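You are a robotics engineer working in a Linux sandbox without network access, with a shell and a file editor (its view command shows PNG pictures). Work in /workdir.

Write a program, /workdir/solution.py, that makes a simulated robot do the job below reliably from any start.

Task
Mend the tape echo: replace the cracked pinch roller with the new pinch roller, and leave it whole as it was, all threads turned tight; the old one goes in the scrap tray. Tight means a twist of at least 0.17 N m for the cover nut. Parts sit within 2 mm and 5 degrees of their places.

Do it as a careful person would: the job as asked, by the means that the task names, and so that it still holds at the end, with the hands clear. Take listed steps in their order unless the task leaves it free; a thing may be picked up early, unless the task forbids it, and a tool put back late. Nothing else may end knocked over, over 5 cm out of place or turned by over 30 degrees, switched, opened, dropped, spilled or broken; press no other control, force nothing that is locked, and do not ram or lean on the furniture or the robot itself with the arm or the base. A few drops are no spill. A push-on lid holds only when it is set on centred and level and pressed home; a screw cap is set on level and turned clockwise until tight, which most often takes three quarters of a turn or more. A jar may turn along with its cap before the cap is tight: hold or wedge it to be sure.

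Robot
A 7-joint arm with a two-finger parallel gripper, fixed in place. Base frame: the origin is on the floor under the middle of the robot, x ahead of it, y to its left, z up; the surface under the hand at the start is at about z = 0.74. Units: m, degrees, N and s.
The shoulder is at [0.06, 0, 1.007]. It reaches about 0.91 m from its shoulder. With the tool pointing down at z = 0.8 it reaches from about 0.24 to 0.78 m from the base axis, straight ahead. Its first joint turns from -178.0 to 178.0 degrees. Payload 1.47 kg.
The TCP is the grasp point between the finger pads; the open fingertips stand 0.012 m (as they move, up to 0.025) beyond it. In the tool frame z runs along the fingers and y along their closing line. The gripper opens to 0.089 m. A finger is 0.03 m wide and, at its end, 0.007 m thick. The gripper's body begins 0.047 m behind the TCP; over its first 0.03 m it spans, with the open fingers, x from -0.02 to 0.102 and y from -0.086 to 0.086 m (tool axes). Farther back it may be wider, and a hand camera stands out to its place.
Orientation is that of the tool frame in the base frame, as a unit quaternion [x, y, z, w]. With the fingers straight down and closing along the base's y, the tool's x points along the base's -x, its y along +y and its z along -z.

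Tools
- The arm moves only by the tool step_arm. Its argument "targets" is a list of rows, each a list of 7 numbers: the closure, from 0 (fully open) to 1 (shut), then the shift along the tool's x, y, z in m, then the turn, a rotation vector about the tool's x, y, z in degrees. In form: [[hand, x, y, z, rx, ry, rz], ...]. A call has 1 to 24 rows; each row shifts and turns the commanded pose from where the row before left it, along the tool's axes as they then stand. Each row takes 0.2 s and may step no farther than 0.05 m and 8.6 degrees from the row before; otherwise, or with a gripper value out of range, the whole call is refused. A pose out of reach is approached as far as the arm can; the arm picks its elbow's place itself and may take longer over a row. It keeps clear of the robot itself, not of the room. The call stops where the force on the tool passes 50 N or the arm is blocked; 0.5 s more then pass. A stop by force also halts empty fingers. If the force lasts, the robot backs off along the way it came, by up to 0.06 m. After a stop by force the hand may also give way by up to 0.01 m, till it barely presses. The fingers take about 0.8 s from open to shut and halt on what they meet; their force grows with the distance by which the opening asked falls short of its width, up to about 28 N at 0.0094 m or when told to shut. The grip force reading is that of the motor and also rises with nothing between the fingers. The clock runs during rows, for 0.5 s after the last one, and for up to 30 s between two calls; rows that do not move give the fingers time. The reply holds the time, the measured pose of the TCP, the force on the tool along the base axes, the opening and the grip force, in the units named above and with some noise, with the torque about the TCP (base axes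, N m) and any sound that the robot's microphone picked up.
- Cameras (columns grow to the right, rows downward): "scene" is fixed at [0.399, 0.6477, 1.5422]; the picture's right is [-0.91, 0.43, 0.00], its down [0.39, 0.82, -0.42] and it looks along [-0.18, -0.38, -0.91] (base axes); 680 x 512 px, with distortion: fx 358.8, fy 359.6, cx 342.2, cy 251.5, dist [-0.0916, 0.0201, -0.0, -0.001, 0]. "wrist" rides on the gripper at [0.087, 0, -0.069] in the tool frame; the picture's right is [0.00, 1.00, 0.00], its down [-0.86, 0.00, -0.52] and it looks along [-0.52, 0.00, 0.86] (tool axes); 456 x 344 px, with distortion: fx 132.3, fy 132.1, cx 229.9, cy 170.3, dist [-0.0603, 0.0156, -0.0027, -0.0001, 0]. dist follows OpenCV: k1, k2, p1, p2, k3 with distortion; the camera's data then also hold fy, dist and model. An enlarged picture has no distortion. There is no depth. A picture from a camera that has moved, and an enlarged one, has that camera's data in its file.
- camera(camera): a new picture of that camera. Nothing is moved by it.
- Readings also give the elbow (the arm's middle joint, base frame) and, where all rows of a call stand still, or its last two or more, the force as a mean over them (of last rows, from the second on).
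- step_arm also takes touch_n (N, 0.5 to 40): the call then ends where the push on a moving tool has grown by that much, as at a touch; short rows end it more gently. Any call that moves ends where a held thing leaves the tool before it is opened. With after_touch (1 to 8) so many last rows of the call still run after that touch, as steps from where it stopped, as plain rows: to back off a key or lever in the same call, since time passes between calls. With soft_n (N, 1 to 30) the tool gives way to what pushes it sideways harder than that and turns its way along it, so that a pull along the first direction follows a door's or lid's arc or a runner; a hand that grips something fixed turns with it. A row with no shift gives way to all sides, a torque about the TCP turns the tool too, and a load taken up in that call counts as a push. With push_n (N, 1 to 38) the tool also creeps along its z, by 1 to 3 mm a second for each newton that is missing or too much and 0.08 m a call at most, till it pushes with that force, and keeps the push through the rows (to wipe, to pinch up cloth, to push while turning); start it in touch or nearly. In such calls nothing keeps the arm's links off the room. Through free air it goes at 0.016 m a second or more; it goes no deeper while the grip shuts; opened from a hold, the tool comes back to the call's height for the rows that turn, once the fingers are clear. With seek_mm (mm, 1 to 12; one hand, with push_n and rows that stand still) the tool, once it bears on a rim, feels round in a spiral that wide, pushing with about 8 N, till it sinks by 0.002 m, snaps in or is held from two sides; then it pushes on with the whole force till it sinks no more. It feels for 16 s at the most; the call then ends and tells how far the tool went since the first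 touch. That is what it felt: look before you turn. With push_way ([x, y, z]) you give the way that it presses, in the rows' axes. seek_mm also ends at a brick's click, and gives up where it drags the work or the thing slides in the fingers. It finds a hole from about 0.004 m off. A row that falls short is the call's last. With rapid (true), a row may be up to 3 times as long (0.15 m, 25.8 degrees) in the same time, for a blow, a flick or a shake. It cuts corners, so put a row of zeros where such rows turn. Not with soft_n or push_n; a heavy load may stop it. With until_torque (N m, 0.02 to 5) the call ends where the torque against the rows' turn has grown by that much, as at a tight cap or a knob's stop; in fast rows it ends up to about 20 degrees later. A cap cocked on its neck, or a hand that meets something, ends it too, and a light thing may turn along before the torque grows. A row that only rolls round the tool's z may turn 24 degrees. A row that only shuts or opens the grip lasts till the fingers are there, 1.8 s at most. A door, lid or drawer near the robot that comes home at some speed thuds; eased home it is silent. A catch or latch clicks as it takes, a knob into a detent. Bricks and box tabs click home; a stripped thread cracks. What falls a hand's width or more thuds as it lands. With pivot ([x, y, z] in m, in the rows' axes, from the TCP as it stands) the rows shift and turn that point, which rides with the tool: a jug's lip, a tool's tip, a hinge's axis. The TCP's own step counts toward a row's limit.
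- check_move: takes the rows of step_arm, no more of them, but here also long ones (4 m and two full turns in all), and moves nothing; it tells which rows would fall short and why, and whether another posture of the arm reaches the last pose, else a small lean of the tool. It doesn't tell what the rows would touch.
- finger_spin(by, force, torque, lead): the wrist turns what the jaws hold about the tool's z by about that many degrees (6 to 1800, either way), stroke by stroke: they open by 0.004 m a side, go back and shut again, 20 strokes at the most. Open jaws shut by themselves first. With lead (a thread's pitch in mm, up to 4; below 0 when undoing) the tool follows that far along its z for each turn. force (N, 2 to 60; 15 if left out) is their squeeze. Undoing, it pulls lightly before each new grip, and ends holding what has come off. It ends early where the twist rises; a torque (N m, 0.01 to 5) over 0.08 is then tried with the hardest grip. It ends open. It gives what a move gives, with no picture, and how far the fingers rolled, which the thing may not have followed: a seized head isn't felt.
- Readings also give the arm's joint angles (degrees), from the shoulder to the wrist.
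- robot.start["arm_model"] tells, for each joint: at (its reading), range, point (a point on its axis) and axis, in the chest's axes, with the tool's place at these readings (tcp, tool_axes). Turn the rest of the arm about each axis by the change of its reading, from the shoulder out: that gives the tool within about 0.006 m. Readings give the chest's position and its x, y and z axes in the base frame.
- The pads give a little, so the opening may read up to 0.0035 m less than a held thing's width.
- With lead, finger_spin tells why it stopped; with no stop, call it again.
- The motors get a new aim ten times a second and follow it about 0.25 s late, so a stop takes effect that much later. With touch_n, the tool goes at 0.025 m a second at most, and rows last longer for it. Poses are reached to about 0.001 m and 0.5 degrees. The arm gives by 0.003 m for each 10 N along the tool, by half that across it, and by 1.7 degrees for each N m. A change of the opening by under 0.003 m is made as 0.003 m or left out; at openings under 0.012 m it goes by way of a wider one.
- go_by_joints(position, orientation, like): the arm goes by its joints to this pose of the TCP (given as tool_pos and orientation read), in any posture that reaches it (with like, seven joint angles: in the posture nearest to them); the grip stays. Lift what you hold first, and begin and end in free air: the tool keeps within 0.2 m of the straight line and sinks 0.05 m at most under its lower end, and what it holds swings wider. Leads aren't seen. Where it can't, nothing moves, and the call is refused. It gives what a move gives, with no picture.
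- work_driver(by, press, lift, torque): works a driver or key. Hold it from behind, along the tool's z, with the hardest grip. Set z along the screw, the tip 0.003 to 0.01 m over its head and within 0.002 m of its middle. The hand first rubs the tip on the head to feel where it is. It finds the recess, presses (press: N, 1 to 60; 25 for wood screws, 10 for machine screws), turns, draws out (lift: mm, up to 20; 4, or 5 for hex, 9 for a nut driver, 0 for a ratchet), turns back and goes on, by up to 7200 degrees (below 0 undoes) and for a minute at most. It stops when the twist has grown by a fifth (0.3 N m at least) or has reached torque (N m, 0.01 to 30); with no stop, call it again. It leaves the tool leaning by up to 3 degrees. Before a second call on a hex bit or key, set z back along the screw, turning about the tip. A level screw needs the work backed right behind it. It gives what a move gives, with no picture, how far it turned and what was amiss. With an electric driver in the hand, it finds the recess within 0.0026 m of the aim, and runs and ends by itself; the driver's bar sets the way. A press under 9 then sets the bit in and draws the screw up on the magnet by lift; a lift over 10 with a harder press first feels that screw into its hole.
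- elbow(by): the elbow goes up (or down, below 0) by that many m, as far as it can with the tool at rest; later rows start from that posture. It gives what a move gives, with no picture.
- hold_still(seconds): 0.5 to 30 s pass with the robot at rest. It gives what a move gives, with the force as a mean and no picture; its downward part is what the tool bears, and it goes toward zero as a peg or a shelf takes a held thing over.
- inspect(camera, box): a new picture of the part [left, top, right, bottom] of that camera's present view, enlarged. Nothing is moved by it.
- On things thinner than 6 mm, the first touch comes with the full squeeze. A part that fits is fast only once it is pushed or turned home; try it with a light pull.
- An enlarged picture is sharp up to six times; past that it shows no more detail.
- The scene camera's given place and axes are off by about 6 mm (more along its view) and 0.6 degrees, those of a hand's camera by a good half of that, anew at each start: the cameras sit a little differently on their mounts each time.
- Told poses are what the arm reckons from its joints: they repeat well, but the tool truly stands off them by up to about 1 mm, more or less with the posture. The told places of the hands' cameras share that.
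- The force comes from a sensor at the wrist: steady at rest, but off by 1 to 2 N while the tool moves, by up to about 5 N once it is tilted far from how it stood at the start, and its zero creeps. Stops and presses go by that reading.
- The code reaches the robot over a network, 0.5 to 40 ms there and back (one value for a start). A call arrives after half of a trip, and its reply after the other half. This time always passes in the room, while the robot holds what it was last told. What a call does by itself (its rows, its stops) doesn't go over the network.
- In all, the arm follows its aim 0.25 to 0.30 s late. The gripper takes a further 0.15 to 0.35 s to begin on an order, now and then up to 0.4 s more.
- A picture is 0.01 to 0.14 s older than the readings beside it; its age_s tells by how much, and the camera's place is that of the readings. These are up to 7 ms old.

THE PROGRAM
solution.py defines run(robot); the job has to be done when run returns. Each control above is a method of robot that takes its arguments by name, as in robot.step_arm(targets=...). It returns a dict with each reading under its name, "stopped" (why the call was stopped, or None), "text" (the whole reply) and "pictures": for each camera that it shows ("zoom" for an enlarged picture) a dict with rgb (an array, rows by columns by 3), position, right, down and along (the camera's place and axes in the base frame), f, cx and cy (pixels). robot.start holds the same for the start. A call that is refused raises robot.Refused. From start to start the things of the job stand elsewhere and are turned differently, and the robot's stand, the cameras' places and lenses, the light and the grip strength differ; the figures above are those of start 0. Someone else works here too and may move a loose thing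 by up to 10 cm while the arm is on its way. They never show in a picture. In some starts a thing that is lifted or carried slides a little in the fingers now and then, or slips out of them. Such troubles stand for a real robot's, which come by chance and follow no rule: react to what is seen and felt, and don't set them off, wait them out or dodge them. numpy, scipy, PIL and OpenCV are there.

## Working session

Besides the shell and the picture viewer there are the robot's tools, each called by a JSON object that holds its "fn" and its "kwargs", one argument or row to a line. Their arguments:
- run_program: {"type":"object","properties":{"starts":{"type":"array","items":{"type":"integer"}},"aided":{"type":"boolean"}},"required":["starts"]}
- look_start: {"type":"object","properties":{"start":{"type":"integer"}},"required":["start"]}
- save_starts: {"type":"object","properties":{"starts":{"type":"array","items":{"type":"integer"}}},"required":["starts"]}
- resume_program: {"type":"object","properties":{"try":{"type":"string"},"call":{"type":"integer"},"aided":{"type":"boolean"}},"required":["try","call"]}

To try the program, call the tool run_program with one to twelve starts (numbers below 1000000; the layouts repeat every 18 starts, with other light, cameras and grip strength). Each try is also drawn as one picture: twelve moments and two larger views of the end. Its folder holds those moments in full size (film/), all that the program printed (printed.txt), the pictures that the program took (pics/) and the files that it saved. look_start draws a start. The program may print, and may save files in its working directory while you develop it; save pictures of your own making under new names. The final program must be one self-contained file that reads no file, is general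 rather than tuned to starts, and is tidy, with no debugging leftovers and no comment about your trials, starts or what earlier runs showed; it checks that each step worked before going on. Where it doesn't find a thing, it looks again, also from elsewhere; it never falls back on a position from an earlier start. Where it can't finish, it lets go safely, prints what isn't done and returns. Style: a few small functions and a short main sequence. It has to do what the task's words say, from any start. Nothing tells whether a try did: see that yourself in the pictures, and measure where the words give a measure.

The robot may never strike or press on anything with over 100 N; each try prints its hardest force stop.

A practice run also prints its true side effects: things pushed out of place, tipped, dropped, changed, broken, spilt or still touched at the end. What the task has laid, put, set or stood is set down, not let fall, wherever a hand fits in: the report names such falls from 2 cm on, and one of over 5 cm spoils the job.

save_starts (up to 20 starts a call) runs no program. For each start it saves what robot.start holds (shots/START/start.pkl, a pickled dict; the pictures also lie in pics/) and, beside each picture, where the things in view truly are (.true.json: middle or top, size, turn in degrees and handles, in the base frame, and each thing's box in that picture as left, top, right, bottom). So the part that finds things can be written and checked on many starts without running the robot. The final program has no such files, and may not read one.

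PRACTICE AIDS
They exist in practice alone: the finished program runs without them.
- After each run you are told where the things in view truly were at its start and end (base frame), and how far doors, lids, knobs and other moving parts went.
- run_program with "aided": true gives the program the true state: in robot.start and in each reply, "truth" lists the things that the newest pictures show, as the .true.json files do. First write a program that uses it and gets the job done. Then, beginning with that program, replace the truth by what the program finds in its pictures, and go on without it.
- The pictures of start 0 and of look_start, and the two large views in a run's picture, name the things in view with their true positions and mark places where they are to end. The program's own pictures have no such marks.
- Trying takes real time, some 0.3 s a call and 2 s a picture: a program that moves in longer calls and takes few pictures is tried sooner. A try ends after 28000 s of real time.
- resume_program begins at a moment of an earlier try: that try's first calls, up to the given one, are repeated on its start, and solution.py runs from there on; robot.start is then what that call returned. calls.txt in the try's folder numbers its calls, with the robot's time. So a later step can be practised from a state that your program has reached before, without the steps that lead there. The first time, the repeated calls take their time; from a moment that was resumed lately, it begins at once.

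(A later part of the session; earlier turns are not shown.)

```bash
cd /workdir; sed -n 385,950p dev/main.py
```

```text
class Arm:
    """Moves in the base frame, the fingers closing level, and notices when its load is gone."""

    def __init__(self, robot):
        self.robot, self.state = robot, robot.start
        self.closure, self.load, self.hold, self.mount = 0.0, None, None, np.zeros(6)
        self.sounds, self.lost = "", None
        self.lens = robot.start["pictures"]["wrist"]
        view = View(self.lens, self.mount)
        self.eye, self.sight = (view.eye - self.p) @ self.R, view.axes @ self.R

    @property
    def p(self):
        return np.array(self.state["tool_pos"])

    @property
    def R(self):
        return Rotation.from_quat(self.state["orientation"]).as_matrix()

    @property
    def yaw(self):
        return heading(self.R[:, 1]) + 90

    @property
    def lean(self):
        return np.degrees(np.arctan2(self.R[2, 0], -self.R[2, 2]))

    @property
    def camera(self):
        return self.p + self.R @ self.eye

    @property
    def opening(self):
        return self.state["gripper_width"]

    def call(self, name, **arguments):
        """Run a control that moves the arm; returns why it stopped, if it did."""
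        self.state = getattr(self.robot, name)(**arguments)
        self.sounds += str(self.state.get("heard") or "")
        if self.load and self.opening < self.girth(self.load) - 0.008:
            self.lost, self.load = self.load, None
            raise Setback(f"the {self.lost.name} has left the fingers")
        return self.state["stopped"] or ""

    def girth(self, part):
        """The opening that a part takes up, as it is held."""
        return part.height if self.hold.facing else part.width

    def held_pose(self):
        return Pose(self.p + self.R @ self.hold.offset, self.R @ tool_axes(0, self.hold.tilt).T)

    def unwind(self, z):
        """Rise and take the plain posture: elbow up, the camera facing away from the robot."""
        self.move(at(self.p, max(z, self.p[2])))
        way = float(azimuth(self.p))
        orientation = Rotation.from_matrix(tool_axes(way, 0)).as_quat().tolist()
        with suppress(self.robot.Refused):
            self.call("go_by_joints", position=self.p.tolist(), orientation=orientation, like=[way, 0, 0, 90, 0, 90, 0])

    def course(self, p, yaw, lean, step, sweep=8):
        """Poses from here straight to a goal, turning the way round that keeps the last joint in its range."""
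        swing = 0.0
        if yaw is not None:
            swing = wrap(azimuth(p) - azimuth(self.p)) - wrap(azimuth(p) - yaw) + self.state["joint angles"][6]
            swing += wrap(yaw - self.yaw - swing)
        tip = 0.0 if lean is None else lean - self.lean
        count = int(max(np.linalg.norm(p - self.p) / step, np.hypot(swing, tip) / sweep)) + 1
        return [Pose(self.p + k * (p - self.p), tool_axes(self.yaw + k * swing, self.lean + k * tip))
                for k in np.arange(1, count + 1) / count]

    def rows(self, course):
        return [[self.closure, *((b.p - a.p) @ a.R).tolist(),
                 *Rotation.from_matrix(a.R.T @ b.R).as_rotvec(degrees=True).tolist()]
                for a, b in zip([Pose(self.p, self.R)] + course, course)]

    def still(self, count):
        return [[self.closure, 0, 0, 0, 0, 0, 0]] * count

    def follow(self, course, **feel):
        """Go along a course and come to rest; returns whether a touch ended the move."""
        rows = self.rows(course) + self.still(0 if feel else 2)
        for first in range(0, len(rows), 24):
            stopped = self.call("step_arm", targets=rows[first:first + 24], **feel)
            if stopped and "touch_n" not in feel:
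                raise Setback("the arm was stopped on its way")
            if stopped:
                return True
        return False

    def move(self, p, yaw=None, lean=None, step=0.02, **feel):
        return self.follow(self.course(p, yaw, lean, step), **feel)

    def lower(self, p, yaw, lean, step=0.006, within=0.002):
        """Go to a pose through what should be free air."""
        if self.move(p, yaw, lean, step, touch_n=5) and np.linalg.norm(self.p - p) > within:
            raise Setback("something is in the hand's way")

    def settle(self, p, yaw, lean):
        for _ in range(3):
            if np.linalg.norm((self.p - p)[:2]) > 0.0003:
                self.move(p, yaw, lean)

    def feel_down(self, z, step=0.002):
        return self.move(at(self.p, z), step=step, touch_n=2.5)

    def reaches(self, p, yaw, lean):
        return "fall short" not in self.robot.check_move(targets=self.rows(self.course(p, yaw, lean, 0.15, 30)))["text"]

    def grip(self, opening):
        self.load, self.closure = None, 1 - opening / FULL_OPENING
        self.call("step_arm", targets=self.still(1))

    def enlarge(self, middle, zoom):
        """A part of the wrist camera's view, its place reckoned from that of the TCP."""
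        size = np.array(self.lens["rgb"].shape[1::-1])
        half = size / 2 / np.clip(zoom, 1, 6)
        middle = np.clip(np.multiply(middle, size), half, size - half)
        box = np.rint([*(middle - half), *(middle + half)]).astype(int).tolist()
        picture = self.robot.inspect(camera="wrist", box=box)["pictures"]["zoom"]
        position = self.p + self.sight @ self.eye @ [picture[k] for k in ("right", "down", "along")]
        return View(dict(picture, position=position), self.mount)

    def look(self, place=None, span=None):
        """The wrist camera's whole view, or the part of it that spans so much about a place."""
        if place is None:
            return self.enlarge((0.5, 0.5), 1)
        v, size = self.sight @ ((place - self.p) @ self.R - self.eye), self.lens["rgb"].shape[1::-1]
        ray, f = v[:2] / max(v[2], 0.01), self.lens["f"]
        middle = (self.lens["cx"], self.lens["cy"]) + f * ray / (1 - self.lens["dist"][0] * min(ray @ ray, 1.5))
        return self.enlarge(middle / size, size[1] * v[2] / (f * span * np.sqrt(1 + ray @ ray)))


def slab(x0, x1, half, z):
    x, y = np.meshgrid(np.linspace(x0, x1, int((x1 - x0) / 0.01) + 2), np.linspace(-half, half, int(half / 0.005) + 2))
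    return at(np.stack([x.ravel(), y.ravel()], -1), z)


def hand_shape(opening):
    """Points on the fronts of the fingertips, fingers, knuckles, body, camera and wrist, in the tool's axes."""
    return [slab(-0.015, 0.015, opening / 2 + 0.008, FINGERTIP), slab(-0.016, 0.016, opening / 2 + 0.016, 0.0),
            slab(-0.019, 0.019, opening / 2 + 0.042, -0.018), slab(-0.04, 0.04, 0.07, -0.047),
            slab(0.04, 0.11, 0.03, -0.047), np.vstack([slab(-0.07, 0.07, 0.07, z) for z in (-0.14, -0.2, -0.26)])]


# ---------------------------------------------------------------- the bench

class Bench:
    """What is known of the table and of the things on it."""

    def __init__(self):
        self.table, self.echo, self.grey = 0.74, None, None
        self.poses, self.missing = {}, {}       # things as last seen; where those not seen were last
        self.failures = []                      # stances that came to nothing
        self.searches = Counter()               # searches in vain, for each thing
        self.before = None                      # stance and view of the last survey of the echo
        self.bound = np.full(PLAN.shape[:2], TALLEST)

    def on_echo(self, point):
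        return Pose(self.echo.p + self.echo.R @ point, self.echo.R)

    def fitting_yaw(self, part):
        """The hand's yaw over the echo: closing across the cover, and along it beside the capstan."""
        return outward(heading(self.echo.R[:, 0 if part is COVER else 1]), self.echo.p)

    def seated(self, part):
        pose = self.poses.get(part)
        off = pose and np.abs(pose.p - self.on_echo(part.seat).p)
        return pose and np.hypot(*off[:2]) < 0.003 and off[2] < 0.005 + part.proud and slant(pose.R) < 8

    def lose(self, thing, place):
        self.poses.pop(thing, None)
        self.missing[thing] = place

    def move_echo(self, pose):
        """Note the echo's pose; what lies on it has gone along."""
        spin = pose.R @ self.echo.R.T
        for thing, (p, R) in self.poses.items():
            if p[2] > self.table + 0.06:
                self.poses[thing] = Pose(pose.p + spin @ (p - self.echo.p), spin @ R)
        self.echo = pose

    def relief(self, xy, but=None):
        """Height of the table, echo, tray or cover at each place."""
        blocks = [(self.poses[TRAY], block) for block in TRAY_BLOCKS if TRAY in self.poses]
        blocks += [(self.echo, block) for block in ECHO_BLOCKS]
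        if COVER in self.poses and but is not COVER:
            blocks.append((self.poses[COVER], (*COVER_BLOCK, COVER.height / 2)))
        z = np.full(xy.shape[:-1], self.table)
        for (p, R), (x0, x1, y0, y1, top) in blocks:
            x, y = np.moveaxis((xy[..., :2] - p[:2]) @ R[:2, :2], -1, 0)
            inside = (x > x0) & (x < x1) & (y > y0) & (y < y1)
            z[inside] = (p[2] + top + x * R[2, 0] + y * R[2, 1])[inside]
        return z

    def hidden(self, eye, places):
        """Whether the echo, tray or cover stands between an eye and each place."""
        sight_lines = places + np.arange(0.01, 0.12, 0.004)[:, None, None] * unit(eye - places)
        return (self.relief(sight_lines) > sight_lines[..., 2]).any(0)

    def screened(self, eye, thing, place):
        """How much of a small loose part at a place is hidden from an eye, from 0 to 1."""
        loose = thing.round and np.linalg.norm(place - self.on_echo(thing.seat).p) > 0.008
        return loose * self.hidden(eye, place + arc(thing.width / 2, 0, 12)[:, :3]).mean()

    def map_table(self, view):
        """Nothing stands so high at a place that it would hide bare table that the view shows."""
        round_echo = np.vstack([oblong(-0.12 - d, 0.12 + d, -0.05 - d, 0.11 + d, 0, 25) for d in (0.02, 0.035, 0.05)])
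        bare = view.expanse(ECHO.placed(*self.echo, None, round_echo)[0])
        for height in np.arange(0, TALLEST, 0.01):
            uv = view.project(at(PLAN, self.table + height))
            clear = view.shows(uv) & bare[view.pixel(uv)]
            self.bound[clear] = np.minimum(self.bound[clear], height)

    def tabletop(self):
        return hull((self.bound == 0) | (self.relief(PLAN) > self.table))

    def heights(self, but=None):
        """How high things stand, or may stand, at each cell of the plan."""
        z, top = np.maximum(self.relief(PLAN, but), self.relief(PLAN, COVER)), self.tabletop()
        known = self.relief(PLAN) > self.table
        for part, (p, _) in self.poses.items():
            spot = np.linalg.norm(PLAN - p[:2], axis=-1) < 0.014
            known |= spot
            if part.round and part is not but:
                z[spot] = np.maximum(z[spot], p[2] + 0.012)
        reach = hull(top | (np.linalg.norm(PLAN, axis=-1) < 0.1))
        from_aisle = np.where(reach, depth(depth(reach & ~top) < 0.01), 1)      # lines of sight miss the table there
        bound = np.minimum(self.bound, np.select([from_aisle < 0.03, from_aisle < 0.08], [0, 0.03], TALLEST))
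        return np.where(depth(~known) < 0.016, z, self.table + bound)

    def free_spots(self, near):
        """Places on the table with room all round, far from the edge and within easy reach; the best first."""
        inside = depth(self.tabletop())
        room = np.minimum(depth(self.heights() == self.table), inside)
        strain = np.maximum(np.abs(np.linalg.norm(PLAN - SHOULDER[:2], axis=-1) - 0.47) - 0.1, 0)
        score = (np.minimum(room, 0.08) + 0.3 * np.minimum(inside, 0.12)
                 - 0.15 * np.linalg.norm(PLAN - near[:2], axis=-1) - 0.5 * strain)
        places, score = at(PLAN, self.table)[room > 0.035], score[room > 0.035]
        if not len(places):
            raise Setback("no free spot is seen on the table")
        return places[peaks(score, places, 4, 0.08)]

    def failed(self, place):
        """The stances that have come to nothing at a place."""
        return [tried for tried in self.failures if np.linalg.norm(tried.middle - place) < 0.02]

    def doubt(self, thing, place):
        """What speaks against a thing being at a place: failed grips, the echo, other parts, knobs, clutter."""
        level = self.relief(place) - self.table
        doubt = 0.1 * len(self.failed(place)) + 0.5 * (place[2] - self.table < level - 0.04)
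        if thing.round:
            doubt += 0.3 * any(np.linalg.norm(place - p) < 0.012 for other, (p, _) in self.poses.items() if other.round)
            doubt += 0.3 * np.isclose(level, ECHO_BLOCKS[0][4])
            doubt += 0.15 * (thing in self.missing and level == 0 and self.bound[cell(place)] > 0.015)
        return doubt

    def has_tint(self, view, thing, pose):
        """Whether a fair share of a thing at this pose has its colour; the rest may glare or mirror."""
        patch = arc(0.4 * thing.width, 0, 24) if thing.round else thing.top * [0.7, 0.7, 1, 1, 1, 1]
        tint = view.colour(thing.placed(*pose, view.eye, patch)[0])[:, :2] - self.grey
        return (np.clip(tint, *TINTS[thing.tint]) == tint).all(1).mean() > 0.35


# ---------------------------------------------------------------- getting about

def glide(arm, bench, p, yaw=None, lean=0):
    """Go to a pose, or to as near above it as is clear. A load is kept low, so that it cannot fall far."""
    shape = hand_shape(arm.opening)
    if arm.load:
        half = (COVER_BLOCK[1] if arm.load is COVER else arm.load.width / 2, arm.load.width / 2)
        underside = slab(-half[0], half[0], half[1], -arm.load.height / 2)
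        shape.append(arm.hold.offset + underside @ tool_axes(0, arm.hold.tilt))
    heights = bench.heights() if bench.echo else bench.table + bench.bound
    ground = widened(np.maximum(heights, bench.table + TRAY_BLOCKS[0][4]), CLEARANCE) + CLEARANCE
    course = [Pose(arm.p, arm.R)] + arm.course(at(p, arm.p[2]), yaw, lean, 0.015 if arm.load else 0.03)
    z = np.array([arm.p[2] + (ground[cell(points)] - points[:, 2]).max()
                  for points in (here + np.vstack(shape) @ R.T for here, R in course)])
    z = z.clip(0 if arm.load else min(arm.p[2], p[2]))
    end = max(z[-1], p[2])
    z[0], z[-1] = max(z[0], arm.p[2]), end
    z = (z - 0.02 * np.abs(np.arange(len(z))[:, None] - np.arange(len(z)))).max(1)
    legs = [np.arange(arm.p[2] + 0.02, z[0] + 0.018, 0.02).clip(max=z[0]), *z[1:-1, None],
            np.arange(z[-1], end - 0.018, -0.02).clip(min=end)]
    arm.follow([Pose(at(here, height), R) for (here, R), heights in zip(course, legs) for height in heights])


def hover(arm, bench, place, height, yaw=None):
    """Stand over a place, or as near as the arm reaches and leaning to see it."""
    way, z = place[:2] - SHOULDER[:2], bench.table + height
    far, limit = np.linalg.norm(way), np.sqrt(WRIST_REACH ** 2 - (z + WRIST - SHOULDER[2]) ** 2)
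    glide(arm, bench, at(SHOULDER[:2] + unit(way) * np.clip(far, 0.3, limit), z),
          azimuth(place) if yaw is None else yaw, np.clip(150 * (far - limit - 0.03), 0, 25))


def vantages(arm, bench, thing, place):
    """The swings of a hand that hovers over a place, each with how much of a thing there it cannot see."""
    over = at(place, bench.table + OVERLOOK)
    return {swing: bench.screened(over + tool_axes(azimuth(place) + swing, 0) @ arm.eye, thing, place)
            for swing in range(-130, 131, 10)}


def overlook(arm, bench, thing, place):
    """Stand over a place, turned so that little hides a thing there."""
    screened = vantages(arm, bench, thing, place)
    hover(arm, bench, place, OVERLOOK, azimuth(place) + min(screened, key=lambda s: screened[s] + abs(s) / 600))


# ---------------------------------------------------------------- finding

def sight(view, thing, guess, rise=0.0004, reach=None, trust=0.04):
    """The pose of a thing near a guess and the quality; rise says how unsure its height is."""
    if thing.round:
        return sight_round(view, thing, guess, rise, reach or 0.009, trust)
    reach, tip = reach or 0.015, 1.0 if thing is COVER else 0.0
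    step, yaws = min(reach / 5, 0.006), range(-180, 180, 4) if thing is ECHO else range(-88, 90, 4)
    tries = [(guess.p + square(reach, step), turn((heading(guess.R[:, 0]) + yaw) * UP)) for yaw in yaws]
    pose, quality = match(view, thing, tries, step, np.array([0.005, 0.005, rise, tip, tip, 3]))
    if thing is not COVER or quality > 0.87:
        return pose, quality
    loose = np.array([0.005, 0.005, 0.01, 8, 8, 3])
    tries = [(guess.p + square(0.021, 0.003) + lift * UP, turn(yaw * UP) @ pose.R @ turn([roll, pitch, 0]))
             for lift, yaw, (roll, pitch) in product((-0.01, 0, 0.012), (-3, 3), ASKEW)]
    askew = refine(view, thing, match(view, thing, tries, 0.003, loose)[0], loose, np.eye(3))
    return askew if askew[1] > quality + 0.02 else (pose, quality)


def sight_round(view, thing, guess, rise, reach, trust):
    """The pose of a round part, however it lies, and the quality; trust favours the guessed attitude."""
    def best(attitudes, tip):
        base = guess.p - thing.rest(guess.R) * UP + square(reach, 0.0015)
        tries = [(base + thing.rest(R) * UP, R) for R in attitudes]
        return match(view, thing, tries, 0.0015, np.array([0.005, 0.005, rise, tip, tip, 8]))

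    groups = [([R for R in attitudes if thing.top is not thing.under or R[2, 2] > -0.1], tip)
              for attitudes, tip in ((UPRIGHT, 0.5), (UPSIDE_DOWN, 0.5), (ON_EDGE, 0.5), (LEANING, 8))]
    fits = [(best(attitudes, tip), tip) for attitudes, tip in groups if attitudes]
    odds = [quality - 0.012 * tip + trust * (pose.R[:, 2] @ guess.R[:, 2] > 0.95) for (pose, quality), tip in fits]
    (pose, quality), tip = fits[np.argmax(odds)]
    if thing.top is thing.under or abs(unit(view.eye - pose.p) @ pose.R[:, 2]) < 0.3:
        return pose, quality
    other = best([pose.R @ turn([180, 0, 0])], tip)
    over, under = sorted([(pose, quality), other], key=lambda fit: (fit[0].p - view.eye) @ fit[0].R[:, 2])
    telltale = view.contrast(*thing.placed(*under[0], view.eye, thing.under[-10:]), 1.3)
    return under if telltale + trust * (under[0].R[:, 2] @ guess.R[:, 2]) > 0.45 else over


def recognise(view, bench, thing, guess, rise=0.0004, trust=0.04):
    """The pose of a thing near a guess and its merit: how well it stands out, 0 if shape or colour are wrong."""
    pose, quality = sight(view, thing, guess, max(rise, 0.003 * (thing is COVER)), trust=trust)
    if quality < LIKENESS - thing.faint or not bench.has_tint(view, thing, pose):
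        return pose, 0
    points, directions = thing.placed(*pose, view.eye)
    pattern = [view.contrast(pose.p + scale * (points - pose.p), directions, 1.5) for scale in (0.65, 0.8, 1.3, 1.5)]
    return pose, quality - np.mean(pattern)


def examine(arm, bench, thing, guess, within=0.03):
    """Look for a thing where it is thought to be; note and return its pose, or None."""
    view = arm.look(guess.p, thing.span)
    (p, R), merit = recognise(view, bench, thing, guess, trust=0.15)
    if not merit or np.linalg.norm(p - guess.p) > within:
        return None
    rise = p[2] - guess.p[2]
    if abs(rise) < 0.004 and R[:, 2] @ guess.R[:, 2] > 0.999:     # one view tells little of a height
        p = p - rise * (p - view.eye) / (p - view.eye)[2]
    bench.poses[thing] = Pose(p, R)
    return bench.poses[thing]


def suspects(arm, bench, thing):
    """The likeliest poses of a thing in all that the wrist camera sees."""
    view = arm.look()
    bench.map_table(view)
    if not thing.round:
        heights = (0.02,) if thing is TRAY else (0.11, COVER.height)
        return [Pose(at(p, bench.table + z - (z if thing is TRAY else thing.height / 2)), R)
                for z in heights for p, R in marked(view, MARKS[thing], bench.table + z)]
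    ground = arm.p + square(0.45, 0.0025)
    ground = at(ground, bench.relief(ground))[depth(~bench.tabletop())[cell(ground)] < 0.02]
    tiles = [arm.enlarge((u, v), 2.8) for v in (0.16, 0.45) for u in (0.2, 0.5, 0.8)]
    attitudes = [UPRIGHT] + [ON_EDGE[:9:2]] * (thing in bench.missing)
    return [pose for some in attitudes for pose in likeliest(bench, thing, tiles, ground, some)]


def likeliest(bench, part, views, ground, attitudes):
    """The few poses on the ground at which the views show most of a part's outline, in its colour."""
    found = []
    for view in views:
        base = ground[view.shows(view.project(ground))]
        for R in attitudes if len(base) else []:
            places = base + part.rest(R) * UP
            score = view.contrast(*part.placed(places, R, view.eye), 1.3)
            poses = [(score[i], Pose(places[i], R)) for i in peaks(score, places, 8, 0.015)]
            found += [(score - bench.doubt(part, pose.p), pose) for score, pose in poses
                      if bench.has_tint(view, part, pose)]
    if not found:
        return []
    score, poses = zip(*found)
    return [poses[i] for i in peaks(np.array(score), np.array([pose.p for pose in poses]), 4, 0.02)]


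def nearby(arm, bench, part):
    """The likeliest poses of a part, however it lies, close to where it was last."""
    ground = bench.missing[part] + square(0.05, 0.002)
    ground = at(ground, bench.relief(ground))
    overlook(arm, bench, part, at(ground.mean(0), np.median(ground[:, 2]) + part.height / 2))
    return likeliest(bench, part, [arm.look(ground.mean(0), 0.3)], ground, UPRIGHT + ON_EDGE[:9])


def changes(arm, bench, thing):
    """Poses of a part in its seat, and at the places that look different since the last survey of the echo."""
    stance, before = bench.before
    arm.grip(FULL_OPENING)
    glide(arm, bench, *stance)
    arm.settle(*stance)
    view, blur = arm.look(), np.ones((3, 3))
    change = np.maximum(view.rgb - cv2.dilate(before.rgb, blur), cv2.erode(before.rgb, blur) - view.rgb).clip(0)
    change = cv2.GaussianBlur(change.max(-1) / (40 + (view.rgb + before.rgb).mean(-1)), (0, 0), 2.5)
    places = stance[0] + square(0.3, 0.002)
    places = at(places, bench.relief(places) + thing.height / 2)[bench.tabletop()[cell(places)]]
    uv = view.project(places)
    score = change[view.pixel(uv)] * view.shows(uv) * ~bench.hidden(view.eye, places)
    changed = [Pose(places[i], np.eye(3)) for i in peaks(score, places, 5, 0.02) if score[i] > 0.04]
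    return [bench.on_echo(thing.seat)] + changed


def pin_down(arm, bench, thing, pose):
    """Look at a thing from two sides: the pose where the lines of sight meet, and its merit."""
    screened = vantages(arm, bench, thing, pose.p)
    swings = min(((a, b) for a, b in combinations(screened, 2) if b - a > 65),
                 key=lambda pair: sum(screened[s] + abs(s - usual) / 600 for s, usual in zip(pair, (-50, 50))))
    across, eyes, merits = [], [], []
    for swing in swings:
        hover(arm, bench, pose.p, OVERLOOK, azimuth(pose.p) + swing)
        view = arm.look(pose.p, 1.2 * thing.span)
        pose, merit = recognise(view, bench, thing, pose, 0.004 * (thing is not TRAY))
        if not merit:
            return pose, 0
        bench.map_table(arm.look())
        ray = unit(pose.p - view.eye)
        across.append(np.eye(3) - np.outer(ray, ray))
        eyes.append(across[-1] @ view.eye)
        merits.append(merit)
    p, miss = np.linalg.lstsq(np.vstack(across), np.concatenate(eyes), rcond=None)[:2]
    level = bench.table if thing is TRAY else bench.relief(p) + thing.rest(pose.R)
    resting = abs(p[2] - level) < thing.span / 30
    merit = (miss.sum() < (thing.span / 40) ** 2) * np.mean(merits) - 0.15 * (not resting) - bench.doubt(thing, p)
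    return Pose(at(p, level) if resting else p, pose.R), merit


def likeliest_of(arm, bench, thing, guesses, standard):
    """The pose of a thing if it is seen at one of the guesses, with this merit at least."""
    rated, screened = [], [bench.screened(arm.camera, thing, guess.p) for guess in guesses]
    for i in np.argsort(screened):
        if screened[i] > SCREENED:
            overlook(arm, bench, thing, guesses[i].p)
        pose, merit = recognise(arm.look(guesses[i].p, thing.span), bench, thing, guesses[i])
        rated.append((merit - bench.doubt(thing, pose.p), pose))
    for merit, pose in sorted(rated, key=lambda entry: -entry[0])[:2]:
        if merit + thing.faint > standard - 0.1:
            pose, merit = pin_down(arm, bench, thing, pose)
            if merit + thing.faint > standard:
                return pose
    return None


def search(arm, bench, thing):
    """Search for a thing: where the echo's surroundings have changed, where it was last, and all round."""
    last = [bench.missing[thing]] if thing in bench.missing else []
    for guesses, standard in ((changes, 0.28), (nearby, 0.35)) if last and thing.round and bench.before else ():
        pose = likeliest_of(arm, bench, thing, guesses(arm, bench, thing), standard)
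        if pose:
            return pose
    around = [bench.on_echo((x, y, 0)).p for x, y in ((0, 0), (0, 0.22), (-0.25, 0), (0.25, 0), (0, -0.15))]
    for place in last + around:
        hover(arm, bench, place, LOOKOUT)
        pose = likeliest_of(arm, bench, thing, suspects(arm, bench, thing), 0.44 - 0.04 * min(bench.searches[thing], 4))
        if pose:
            return pose
    bench.searches[thing] += 1
    raise Setback(f"the {thing.name} is not to be seen")


def survey(arm, bench):
    """Look the echo over from above, and keep the view to tell later where a part has fallen."""
    arm.grip(FULL_OPENING)
    hover(arm, bench, bench.on_echo((0, -0.025, 0)).p, SURVEY, bench.fitting_yaw(NUT))
    bench.move_echo(check_echo(arm, bench))
    bench.before = (arm.p, arm.yaw, arm.lean), arm.look()


def find(arm, bench, thing):
    """The pose of a thing, seen afresh where it was last or else searched for."""
    if thing in bench.poses:
        last = bench.poses[thing].p
        in_view = last[2] > bench.table + 0.06 and bench.screened(arm.camera, thing, last) < SCREENED
        if not (in_view and examine(arm, bench, thing, bench.poses[thing])):
            overlook(arm, bench, thing, last)
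            if not examine(arm, bench, thing, bench.poses[thing]):
                bench.lose(thing, last)
    if thing not in bench.poses:
        bench.poses[thing] = search(arm, bench, thing)
    return bench.poses[thing]


def find_echo(arm, bench):
    """Find the shut echo by its blue cover, from where the scene camera shows it or from elsewhere."""
    size = arm.robot.start["pictures"]["scene"]["rgb"].shape[1::-1]
    scene = View(arm.robot.inspect(camera="scene", box=[0, 0, *size])["pictures"]["zoom"], np.zeros(6))
    top = bench.table + NUT.seat[2]
    places = [pose.p for pose in marked(scene, COVER_MARK, top)[:1]]
    for place in places + [SHOULDER + turn(way * UP) @ (0.5, 0, 0) for way in (20, 65, -25, 45, 0, -65)]:
        hover(arm, bench, place, LOOKOUT)
        for p, R in marked(arm.look(), COVER_MARK, top):
            hover(arm, bench, p, LOOKOUT)
            pose, quality = sight(arm.look(p, 0.3), ECHO, Pose(at(p, bench.table), R), 0.01, 0.02)
            if quality > LIKENESS:
                return Pose(at(pose.p, bench.table), pose.R)
    raise Setback("the tape echo is not to be seen")


def check_echo(arm, bench):
    """The echo's pose, seen afresh: it is loose, and may be nudged or moved."""
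    def seen(span, reach):
        view = arm.look(middle, span)
        pose, quality = best_fit(sight(view, side, bench.echo, reach=reach) for side in (ECHO_FRONT, ECHO_REAR))
        return Pose(at(pose.p, bench.table), pose.R) if quality > 0.7 else None

    middle, stance = bench.on_echo((0, 0.02, 0.07)).p, (arm.p, arm.yaw)
    pose = seen(ECHO_FRONT.span, 0.015)
    if not pose:
        hover(arm, bench, middle, LOOKOUT)
        pose = seen(0.5, 0.12) or bench.echo
        glide(arm, bench, *stance)
    if np.linalg.norm(pose.p - bench.echo.p) > 0.008:
        bench.move_echo(pose)
        raise Setback("the tape echo has been moved")
    return pose


def check_hold(arm):
    """See how the part sits in the fingers; returns whether it was made out, and lies flat against them."""
    part, (offset, tilt, facing) = arm.load, arm.hold
    if facing:
        return False
    view = arm.look(arm.p + arm.R @ offset, min(part.span, 0.16))

    def best(reach, slides, tips, slack):
        places = offset + square(reach, 0.001)
        places = places[np.abs(places[:, 1]) < 0.0025]
        tries = [(arm.p + (places + slide * UP) @ arm.R.T, arm.R @ tool_axes(0, tilt + tip).T)
                 for slide in slides for tip in tips]
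        return match(view, part, tries, 0.001, np.array(slack), arm.R)

    kept = best(0.002, [0], [0], [0.002, 0.001, 0.0003, 0.5, 1.5, 0.5])
    slid = best(0.008, [0, 0.004, 0.008], [0, -8, 8, -16, 16, -28, 28, -40, 40], [0.004, 0.001, 0.002, 0.5, 5, 0.5])
    pose, quality = slid if slid[1] > kept[1] + 0.1 else kept
    if quality > 0.35:
        x, _, z = pose.R[:, 2] @ arm.R
        arm.hold = Hold((pose.p - arm.p) @ arm.R, np.degrees(np.arctan2(x, -z)))
    return quality > 0.35 and arm.opening < part.width + 0.003


# ---------------------------------------------------------------- handling
```

```bash
cd /workdir; sed -n 950,1380p dev/main.py
```

```text
def gap_for(part):
    return part.width + (0.016 if part.round else 0.026)


def hindrances(bench, part):
    """A function that tells how much a stance about a part is hemmed in, twisted, out of reach or tried in vain."""
    def hindrance(stance):
        R, twist = tool_axes(stance.yaw, stance.lean), abs(wrap(stance.yaw - azimuth(stance.middle)))
        p = stance.middle - R @ stance.offset
        if twist > 152 or np.linalg.norm(p - WRIST * R[:, 2] - SHOULDER) > WRIST_REACH + 0.02:
            return 1000
        pieces = [(points[:, 2] + 0.002, cell(points)) for points in (p + piece @ R.T for piece in shape)]
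        crowding = sum(cost * (z < ground[cells]).any() for z, cells in pieces for ground, cost in grounds)
        unlike = [np.linalg.norm([wrap(tried.yaw - stance.yaw) / 45, (tried.lean - stance.lean) / 45,
                                  (tried.offset - stance.offset)[0] / part.width * 2.5])
                  for tried in bench.failed(stance.middle)]
        return crowding + twist / 100 + 36 * np.exp(-np.array(unlike)).sum()

    heights, shape = bench.heights(part), hand_shape(gap_for(part))
    grounds = [(widened(heights, margin), cost) for margin, cost in CROWDING]
    return hindrance


def best_stance(arm, bench, part, stances):
    """Of the stances, each with its merit, the least hindered that the arm reaches; noted as being tried."""
    hindrance = hindrances(bench, part)
    for stance, _ in sorted(stances, key=lambda entry: hindrance(entry[0]) - entry[1])[:25]:
        p = stance.middle - tool_axes(stance.yaw, stance.lean) @ stance.offset
        if hindrance(stance) < 1000 and all(arm.reaches(p + rise * UP, stance.yaw, stance.lean) for rise in (0, 0.06)):
            bench.failures.append(stance)
            return stance
    raise Setback(f"the hand cannot get there with the {part.name}")


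def overhang(offset, lean):
    """How far the fingertips reach below the middle of a part between them."""
    s, c = np.sin(np.radians(lean)), np.cos(np.radians(lean))
    return (FINGERTIP - offset[2]) * c + HALF_FINGER * abs(s) + offset[0] * s


def grip_offset(height, lean=0, x=0.0):
    """Where between the fingers to take a part whose middle is so high, keeping their tips off its support."""
    return np.array([x, 0, max(0.02, (overhang((x, 0, 0), lean) + 0.0018 - height) / np.cos(np.radians(lean)))])


def hold_on(part, R, yaw, lean, offset):
    """How a part with these axes is held if taken at this yaw and lean."""
    x, y, z = R[:, 2] @ tool_axes(yaw, lean)
    tilt = np.degrees(np.arctan2(x, -z))
    if part.round and abs(y) > 0.7:
        return Hold(offset, 90, np.sign(y))
    return Hold(offset, wrap(2 * (tilt - np.mean(LEANS))) / 2 + np.mean(LEANS) if part.top is part.under else tilt)


def along_cover(bench, pose):
    """The yaw along the cover that keeps it the same way round as on the echo."""
    usual = bench.fitting_yaw(COVER)
    return usual + wrap(2 * (heading(pose.R[:, 0]) - usual)) / 2


def well_held(hold):
    return abs(hold.tilt) < 9 and abs(hold.offset[0]) < 0.008 and hold.offset[2] < FINGERTIP + 0.002


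def settles_at(inclination):
    """How a round part comes to lie if let go at this angle from upright: 0, 90 or 180, or None if in doubt."""
    inclination = abs(wrap(inclination))
    return 0 if inclination < 36 else 90 if 70 < inclination < 110 else 180 if inclination > 144 else None


def landings(part, hold):
    """Leans at which to set a held part down, the height of its middle then, and the merit: upright is best."""
    for lean in [np.clip(hold.tilt, *LEANS), *(range(LEANS[0], LEANS[1] + 1, 12) if part.round else ())]:
        inclination = abs(wrap(lean - hold.tilt))
        lie, rest = settles_at(inclination), part.rest(turn([0, inclination, 0]))
        if lie is not None:
            height = max(rest, overhang(hold.offset, lean))
            yield lean, height, -abs(inclination - lie) / 2 - lie / 2.5 * (part is not OLD_ROLLER) - 700 * (height - rest)


def grips(bench, part):
    """The ways to take a part, with their merits."""
    middle, R = bench.poses[part]
    if part is COVER:           # beside its middle if the stud is in the way there
        aside = (0,) if bench.seated(part) else (0, -0.03, 0.03)
        yaw = along_cover(bench, bench.poses[part])
        return [(Stance(middle, yaw, 0, grip_offset(part.height / 2, 0, x)), -600 * abs(x)) for x in aside]
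    if bench.seated(part):
        return [(Stance(middle, bench.fitting_yaw(part), 0, grip_offset(part.height / 2)), 0)]
    if abs(slant(R) - 90) > 70:
        return loose_grips(part, middle, R, bench.fitting_yaw(part) + np.arange(0, 360, 10))
    sides = range(0, 360, 90 if abs(slant(R) - 90) < 35 else 180)       # by its faces too, if it stands on edge
    return [(stance, merit - abs(skew) / 3) for skew in (0, -12, 12)
            for stance, merit in loose_grips(part, middle, R, heading(R[:, 2]) + skew + np.array(sides))]


def loose_grips(part, middle, R, yaws):
    """The ways to take a loose round part; one that lies wrong is best taken so that it can be tipped."""
    stances = []
    for lean, x, shallow in product(range(LEANS[0], LEANS[1], 15), ASIDE, (False, True)):
        offset = grip_offset(part.rest(R), lean, x)
        if offset[2] > SHALLOW + 0.0002:
            continue
        for yaw in yaws:
            hold = hold_on(part, R, yaw, lean, at(offset, SHALLOW) if shallow else offset)
            cost = 14 * (not well_held(hold)) + 5 * abs(hold.facing) + 4 * shallow + abs(lean) / 6 + 600 * abs(x)
            stances.append((Stance(middle, yaw, lean, hold.offset), max(way[2] for way in landings(part, hold)) - cost))
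    return stances


def let_go(hold, yaw, lean):
    """The axes with which a part comes to lie if let go at this yaw and lean."""
    inclination = wrap(hold.tilt - lean)
    return turn((yaw - 90 * hold.facing) * UP) @ turn([0, np.sign(inclination) * (settles_at(inclination) or 0), 0])


def placings(bench, part, hold, places, yaws):
    """The ways to set a part down, with their merits; one left on its edge needs room to be tipped further."""
    hindrance, stances = hindrances(bench, part), []
    tipping = sorted(loose_grips(part, None, ON_EDGE[0], (0, 180)), key=lambda grip: grip[1]) if part.round else []
    tipping = {(grip.yaw, grip.lean): (grip, worth) for grip, worth in tipping}.values()
    for (lean, height, merit), (rank, place), yaw in product(landings(part, hold), enumerate(places), yaws):
        lie = let_go(hold, yaw, lean)
        if part is not OLD_ROLLER and abs(slant(lie) - 90) < 1:
            middle, way = place + part.rest(lie) * UP, heading(lie[:, 2])
            merit += 30 + max(worth - hindrance(grip._replace(middle=middle, yaw=way + grip.yaw)) for grip, worth in tipping)
        stances.append((Stance(place + height * UP, yaw, lean, hold.offset), merit - 3 * rank))
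    return stances


def reach_for(arm, bench, part):
    """Find a part and bring the open fingers round it, looking once more from close by."""
    if part not in bench.poses:
        find(arm, bench, part)
    survey(arm, bench)
    pose = find(arm, bench, part)
    _, yaw, lean, offset = best_stance(arm, bench, part, grips(bench, part))
    near = pose.p - tool_axes(yaw, lean) @ (offset + (0, 0, 0.04))
    arm.grip(gap_for(part))
    glide(arm, bench, near, yaw, lean)
    arm.lower(near, yaw, lean)
    seen = pose if bench.screened(arm.camera, part, pose.p) > SCREENED else examine(arm, bench, part, pose, 0.008)
    if not seen or part.round and abs(seen.R[:, 2] @ pose.R[:, 2]) < 0.8:
        raise Setback(f"the {part.name} does not lie as it did")
    yaw = yaw if part.round else along_cover(bench, seen)
    R = tool_axes(yaw, lean)
    arm.lower(seen.p - R @ (offset + (0, 0, 0.014)), yaw, lean)
    arm.lower(seen.p - R @ offset, yaw, lean, 0.003, 0.006)
    arm.hold = hold_on(part, seen.R, yaw, lean, (seen.p - arm.p) @ R * (1, 0, 1))


def take(arm, bench, part):
    """Take a part from wherever it lies, unscrewing or easing it off if it is in its seat."""
    reach_for(arm, bench, part)
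    seated = bench.seated(part)
    if seated and part is NUT:
        unscrew(arm)
    else:
        arm.grip(0)
    if not -0.004 < arm.opening - arm.girth(part) < (0.004 if part.round else 0.018):
        raise Setback(f"the fingers missed the {part.name}")
    bench.failures.clear()
    arm.load = part
    if seated and part is CAP:
        arm.move(arm.p + 0.023 * UP, step=0.001, soft_n=2)
    else:
        arm.move(arm.p + 0.012 * UP, step=0.001 if seated else 0.003)
    del bench.poses[part]


def unscrew(arm):
    for _ in range(7):
        if "come off" in arm.call("finger_spin", by=-1800, lead=-1.0, torque=0.6):
            arm.closure = 1.0
            return
    raise Setback("the cover nut does not come off")


def set_down(arm, bench, places, yaws=range(0, 360, 15)):
    """Set the held part on what lies at one of some places, feeling for the touch."""
    part = arm.load
    middle, yaw, lean, offset = best_stance(arm, bench, part, placings(bench, part, arm.hold, places, yaws))
    R = tool_axes(yaw, lean)
    glide(arm, bench, middle - R @ offset, yaw, lean)
    check_hold(arm)
    p = middle - R @ arm.hold.offset
    arm.lower(p + 0.018 * UP, yaw, lean)
    if not arm.feel_down(p[2] - 0.008):
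        raise Setback(f"nothing is there to bear the {part.name}")
    bench.failures.clear()
    lie = let_go(arm.hold, yaw, lean)
    bench.poses[part] = Pose(at(arm.held_pose().p, bench.relief(middle, part) + part.rest(lie)), lie)
    arm.grip(gap_for(part))
    arm.move(arm.p + 0.03 * UP, step=0.01)


def park(arm, bench, on_perch):
    """Set the held part down on its perch on the echo, or on a free spot of the table."""
    if arm.load is COVER:
        set_down(arm, bench, [bench.on_echo(COVER.perch).p], [bench.fitting_yaw(COVER)])
    else:
        set_down(arm, bench, [bench.on_echo(arm.load.perch).p] if on_perch else bench.free_spots(arm.p))


def fetch(arm, bench, part):
    """End with the part upright and well within the fingers, setting it down and taking it anew as needed."""
    for _ in range(7):
        if not arm.load:
            take(arm, bench, part)
        if check_hold(arm) and well_held(arm.hold):
            return
        park(arm, bench, False)
    raise Setback(f"the {part.name} does not come to sit well in the fingers")


def fit(arm, bench, part):
    """Fetch a part, line it up over its seat and feel it down into it."""
    if arm.load:                # after a setback the echo is surveyed anew, with the hand empty
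        park(arm, bench, False)
    fetch(arm, bench, part)
    glide(arm, bench, at(bench.on_echo(part.seat).p, bench.table + 0.145), bench.fitting_yaw(part))
    if part is not COVER:
        check_echo(arm, bench)
    seat, yaw = bench.on_echo(part.seat).p + part.proud * UP, bench.fitting_yaw(part)
    if not (check_hold(arm) and well_held(arm.hold)):
        raise Setback(f"the {part.name} has slid in the fingers")
    lean = arm.hold.tilt if abs(arm.hold.tilt) > 1.5 else 0
    p = seat - tool_axes(yaw, lean) @ arm.hold.offset
    arm.settle(at(p, arm.p[2]), yaw, lean)
    arm.lower(p + 0.026 * UP, yaw, lean)
    arm.settle(p + 0.025 * UP, yaw, lean)
    arm.feel_down(p[2] - 0.004)
    if arm.p[2] > p[2] + 0.0025:
        arm.call("step_arm", targets=arm.still(4), push_n=6, seek_mm=3)
        arm.feel_down(p[2] - 0.004)
    if arm.p[2] > p[2] + 0.0025:
        raise Setback(f"the {part.name} does not go into its place")
    bench.poses[part], arm.load = Pose(seat, bench.echo.R), None


def confirm_seated(arm, bench, part):
    """Let go of a part, rise and see that it sits where it belongs."""
    arm.grip(gap_for(part))
    arm.move(arm.p + 0.02 * UP, step=0.005)
    arm.move(at(arm.p, bench.table + OVERLOOK))
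    if not (examine(arm, bench, part, bench.on_echo(part.seat)) and bench.seated(part)):
        raise Setback(f"the {part.name} is not seen in its place")


def touch_top(arm, top, margin):
    """Height of a top near this point, felt with the shut fingers, which stay on it."""
    arm.move(at(arm.p, top[2] + SHUT_TIP + margin + 0.008), step=0.01)
    arm.grip(0)
    arm.lower(top + (SHUT_TIP + margin) * UP, None, 0)
    if not arm.feel_down(top[2] + SHUT_TIP - margin, 0.001):
        raise Setback("the fingers met nothing where a part should be")
    return arm.p[2] - SHUT_TIP


# ---------------------------------------------------------------- the steps

def get_bearings(arm, bench):
    """Find the echo and see from three sides what stands round it."""
    arm.grip(FULL_OPENING)
    arm.unwind(bench.table + LOOKOUT)
    bench.echo = find_echo(arm, bench)
    for x in (0.2, -0.2, 0):
        hover(arm, bench, bench.on_echo((x, 0.04, 0)).p, LOOKOUT)
        bench.map_table(arm.look())
    view = arm.look(bench.on_echo(COVER.perch).p, 0.3)
    margins = np.vstack([line((x, -0.02, 0.0655), (x, 0.1, 0.0655), 20) for x in (-0.108, 0.108)])
    pose, quality = sight(view, ECHO, bench.echo, 0.01)
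    if quality < LIKENESS:
        raise Setback("the tape echo is no longer seen where it stood")
    bench.grey = np.median(view.colour(ECHO.placed(*pose, None, margins)[0]), 0)[:2]


def calibrate(arm, bench):
    """Find the error of the wrist camera's mount and the table's height, by looking at the nut and touching it."""
    bench.poses = {COVER: bench.on_echo(COVER.seat)}
    nut, way = bench.on_echo(NUT.seat), azimuth(bench.echo.p)
    views, pixels = [], []
    for height, aside, swing in ((0.27, 0, 0), (OVERLOOK, 0, -80), (OVERLOOK, 0.05, 0), (OVERLOOK, 0, 80), (OVERLOOK, 0, 0)):
        hover(arm, bench, nut.p + turn(way * UP) @ (-aside, aside, 0), height, way + swing)
        views.append(arm.look(nut.p, NUT.span))
        pose, quality = sight(views[-1], NUT, nut, 0.01, 0.018)
        if quality < LIKENESS:
            get_bearings(arm, bench)
            raise Setback("the cover nut is not seen on the cover")
        pixels.append(views[-1].project(pose.p))

    def misfit(x, z):
        errors = [view.remount(x[:6]).project(at(x[6:], z)) - pixel for view, pixel in zip(views, pixels)]
        return np.concatenate(errors + [x[:3] / 0.004, x[3:6] / 0.25])

    first = least_squares(misfit, [*arm.mount, *nut.p[:2]], x_scale="jac", args=(nut.p[2],))
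    z = touch_top(arm, at(first.x[6:], nut.p[2] + NUT.height / 2), 0.012) - NUT.height / 2
    best = least_squares(misfit, first.x, x_scale="jac", args=(z,))
    if np.abs(best.fun).max() > 6:
        raise Setback("the views of the cover nut do not agree")
    arm.mount, bench.table = best.x[:6], z - NUT.seat[2]
    bench.echo = Pose(at(best.x[6:], bench.table), bench.echo.R)
    bench.poses = {part: bench.on_echo(part.seat) for part in (NUT, COVER, CAP, OLD_ROLLER)}
    arm.move(arm.p + 0.03 * UP, step=0.01)
    arm.grip(FULL_OPENING)


def lay_aside(arm, bench, part):
    """Take a part off and see it lie on its perch; a small one that has come to lie on the table may stay there."""
    if not arm.load:
        if part.round and not bench.seated(part) and find(arm, bench, part).p[2] < bench.table + 0.03:
            return
        take(arm, bench, part)
    check_hold(arm)
    park(arm, bench, abs(arm.hold.tilt) < 12)
    if not examine(arm, bench, part, bench.poses[part], 0.008):
        raise Setback(f"the {part.name} is not seen where it was set")


def in_tray(bench, part):
    tray, pose = bench.poses[TRAY], bench.poses[part]
    return (np.abs((pose.p - tray.p) @ tray.R) < (0.042, 0.035, 0.02)).all()


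def scrap(arm, bench, part):
    """Set a part down in the scrap tray and see it lie there."""
    tray = find(arm, bench, TRAY)
    if not arm.load:
        take(arm, bench, part)
    check_hold(arm)
    set_down(arm, bench, [at(tray.p, bench.table + TRAY_BLOCKS[1][4])])
    find(arm, bench, part)
    if not (examine(arm, bench, TRAY, tray) and in_tray(bench, part)):
        raise Setback(f"the {part.name} is not seen in the tray")


def put_back(arm, bench, part):
    fit(arm, bench, part)
    confirm_seated(arm, bench, part)


def press_on(arm, bench, cap):
    """Set the cap on the spindle and press, harder each time, until it snaps home."""
    arm.sounds = ""
    fit(arm, bench, cap)
    top = at(arm.held_pose().p, bench.table + cap.seat[2] + cap.height / 2)
    arm.grip(gap_for(cap))
    touch_top(arm, top + cap.proud * UP, 0.006)
    for force in (14, 20, 26, 32, 38):
        if "snap" not in arm.sounds:
            arm.call("step_arm", targets=arm.still(8), push_n=force, soft_n=2)
    arm.call("step_arm", targets=arm.still(10), push_n=1, soft_n=1)
    if "snap" not in arm.sounds and touch_top(arm, top, 0.004) > top[2] + 0.0008:
        raise Setback("the roller cap does not snap home")
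    arm.move(arm.p + 0.01 * UP, step=0.003)
    confirm_seated(arm, bench, cap)


def screw_on(arm, bench, nut):
    """Set the nut on the stud, turn it tight and feel that it stands as low as it did."""
    fit(arm, bench, nut)
    tight = 0
    for _ in range(9):
        if tight < 2:
            tight = tight + 1 if "twist" in arm.call("finger_spin", by=1080, lead=1.0, torque=TWIST) else 0
    arm.grip(gap_for(nut))
    bench.poses[nut] = bench.on_echo(nut.seat)
    top = bench.poses[nut].p + nut.height / 2 * UP
    if tight < 2 or touch_top(arm, top + 0.003 * UP, 0.007) > top[2] + 0.0012:
        raise Setback("the cover nut does not come tight on the cover")
    arm.move(arm.p + 0.02 * UP, step=0.005)


def stand_clear(arm, bench):
    """Set down what is still held and lift the open hand clear of the work."""
    if arm.load:
        park(arm, bench, False)
    arm.move(at(arm.p, max(arm.p[2], bench.table + OVERLOOK + 0.05)))
    arm.grip(FULL_OPENING)


def back_off(arm, bench):
    """After a setback: note where a lost part fell, loosen empty fingers and draw back."""
    if arm.lost:
        bench.lose(arm.lost, arm.held_pose().p)
        arm.lost = None
    if not arm.load and arm.opening > 0.005:
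        arm.grip(min(arm.opening + 0.008, FULL_OPENING))
    if arm.p[2] < bench.table + OVERLOOK:
        arm.move(arm.p + 0.03 * UP, step=0.006)


def persist(arm, bench, step, *things):
    """Do a step, beginning it anew after each setback; returns whether it got done."""
    for attempt in range(8):
        try:
            if attempt:
                back_off(arm, bench)
            step(arm, bench, *things)
            return True
        except (Setback, arm.robot.Refused) as setback:
            print("Setback:", setback)
    return False


STEPS = [("find the tape echo", get_bearings),
         ("calibrate the camera", calibrate),
         ("find the scrap tray", find, TRAY),
         ("find the new roller", find, NEW_ROLLER),
         ("unscrew the cover nut", lay_aside, NUT),
         ("lift the head cover off", lay_aside, COVER),
         ("pull the roller cap off", lay_aside, CAP),
         ("put the cracked roller in the scrap tray", scrap, OLD_ROLLER),
         ("fit the new roller", put_back, NEW_ROLLER),
         ("press the roller cap on", press_on, CAP),
         ("put the head cover back", put_back, COVER),
         ("screw the cover nut tight", screw_on, NUT)]


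def run(robot):
    arm, bench = Arm(robot), Bench()
    done = 0
    while done < len(STEPS) and persist(arm, bench, *STEPS[done][1:]):
        done += 1
    persist(arm, bench, stand_clear)
    left = [step[0] for step in STEPS[done:]]
    print("Not done: " + "; ".join(left) if left else "The tape echo is mended.")
```

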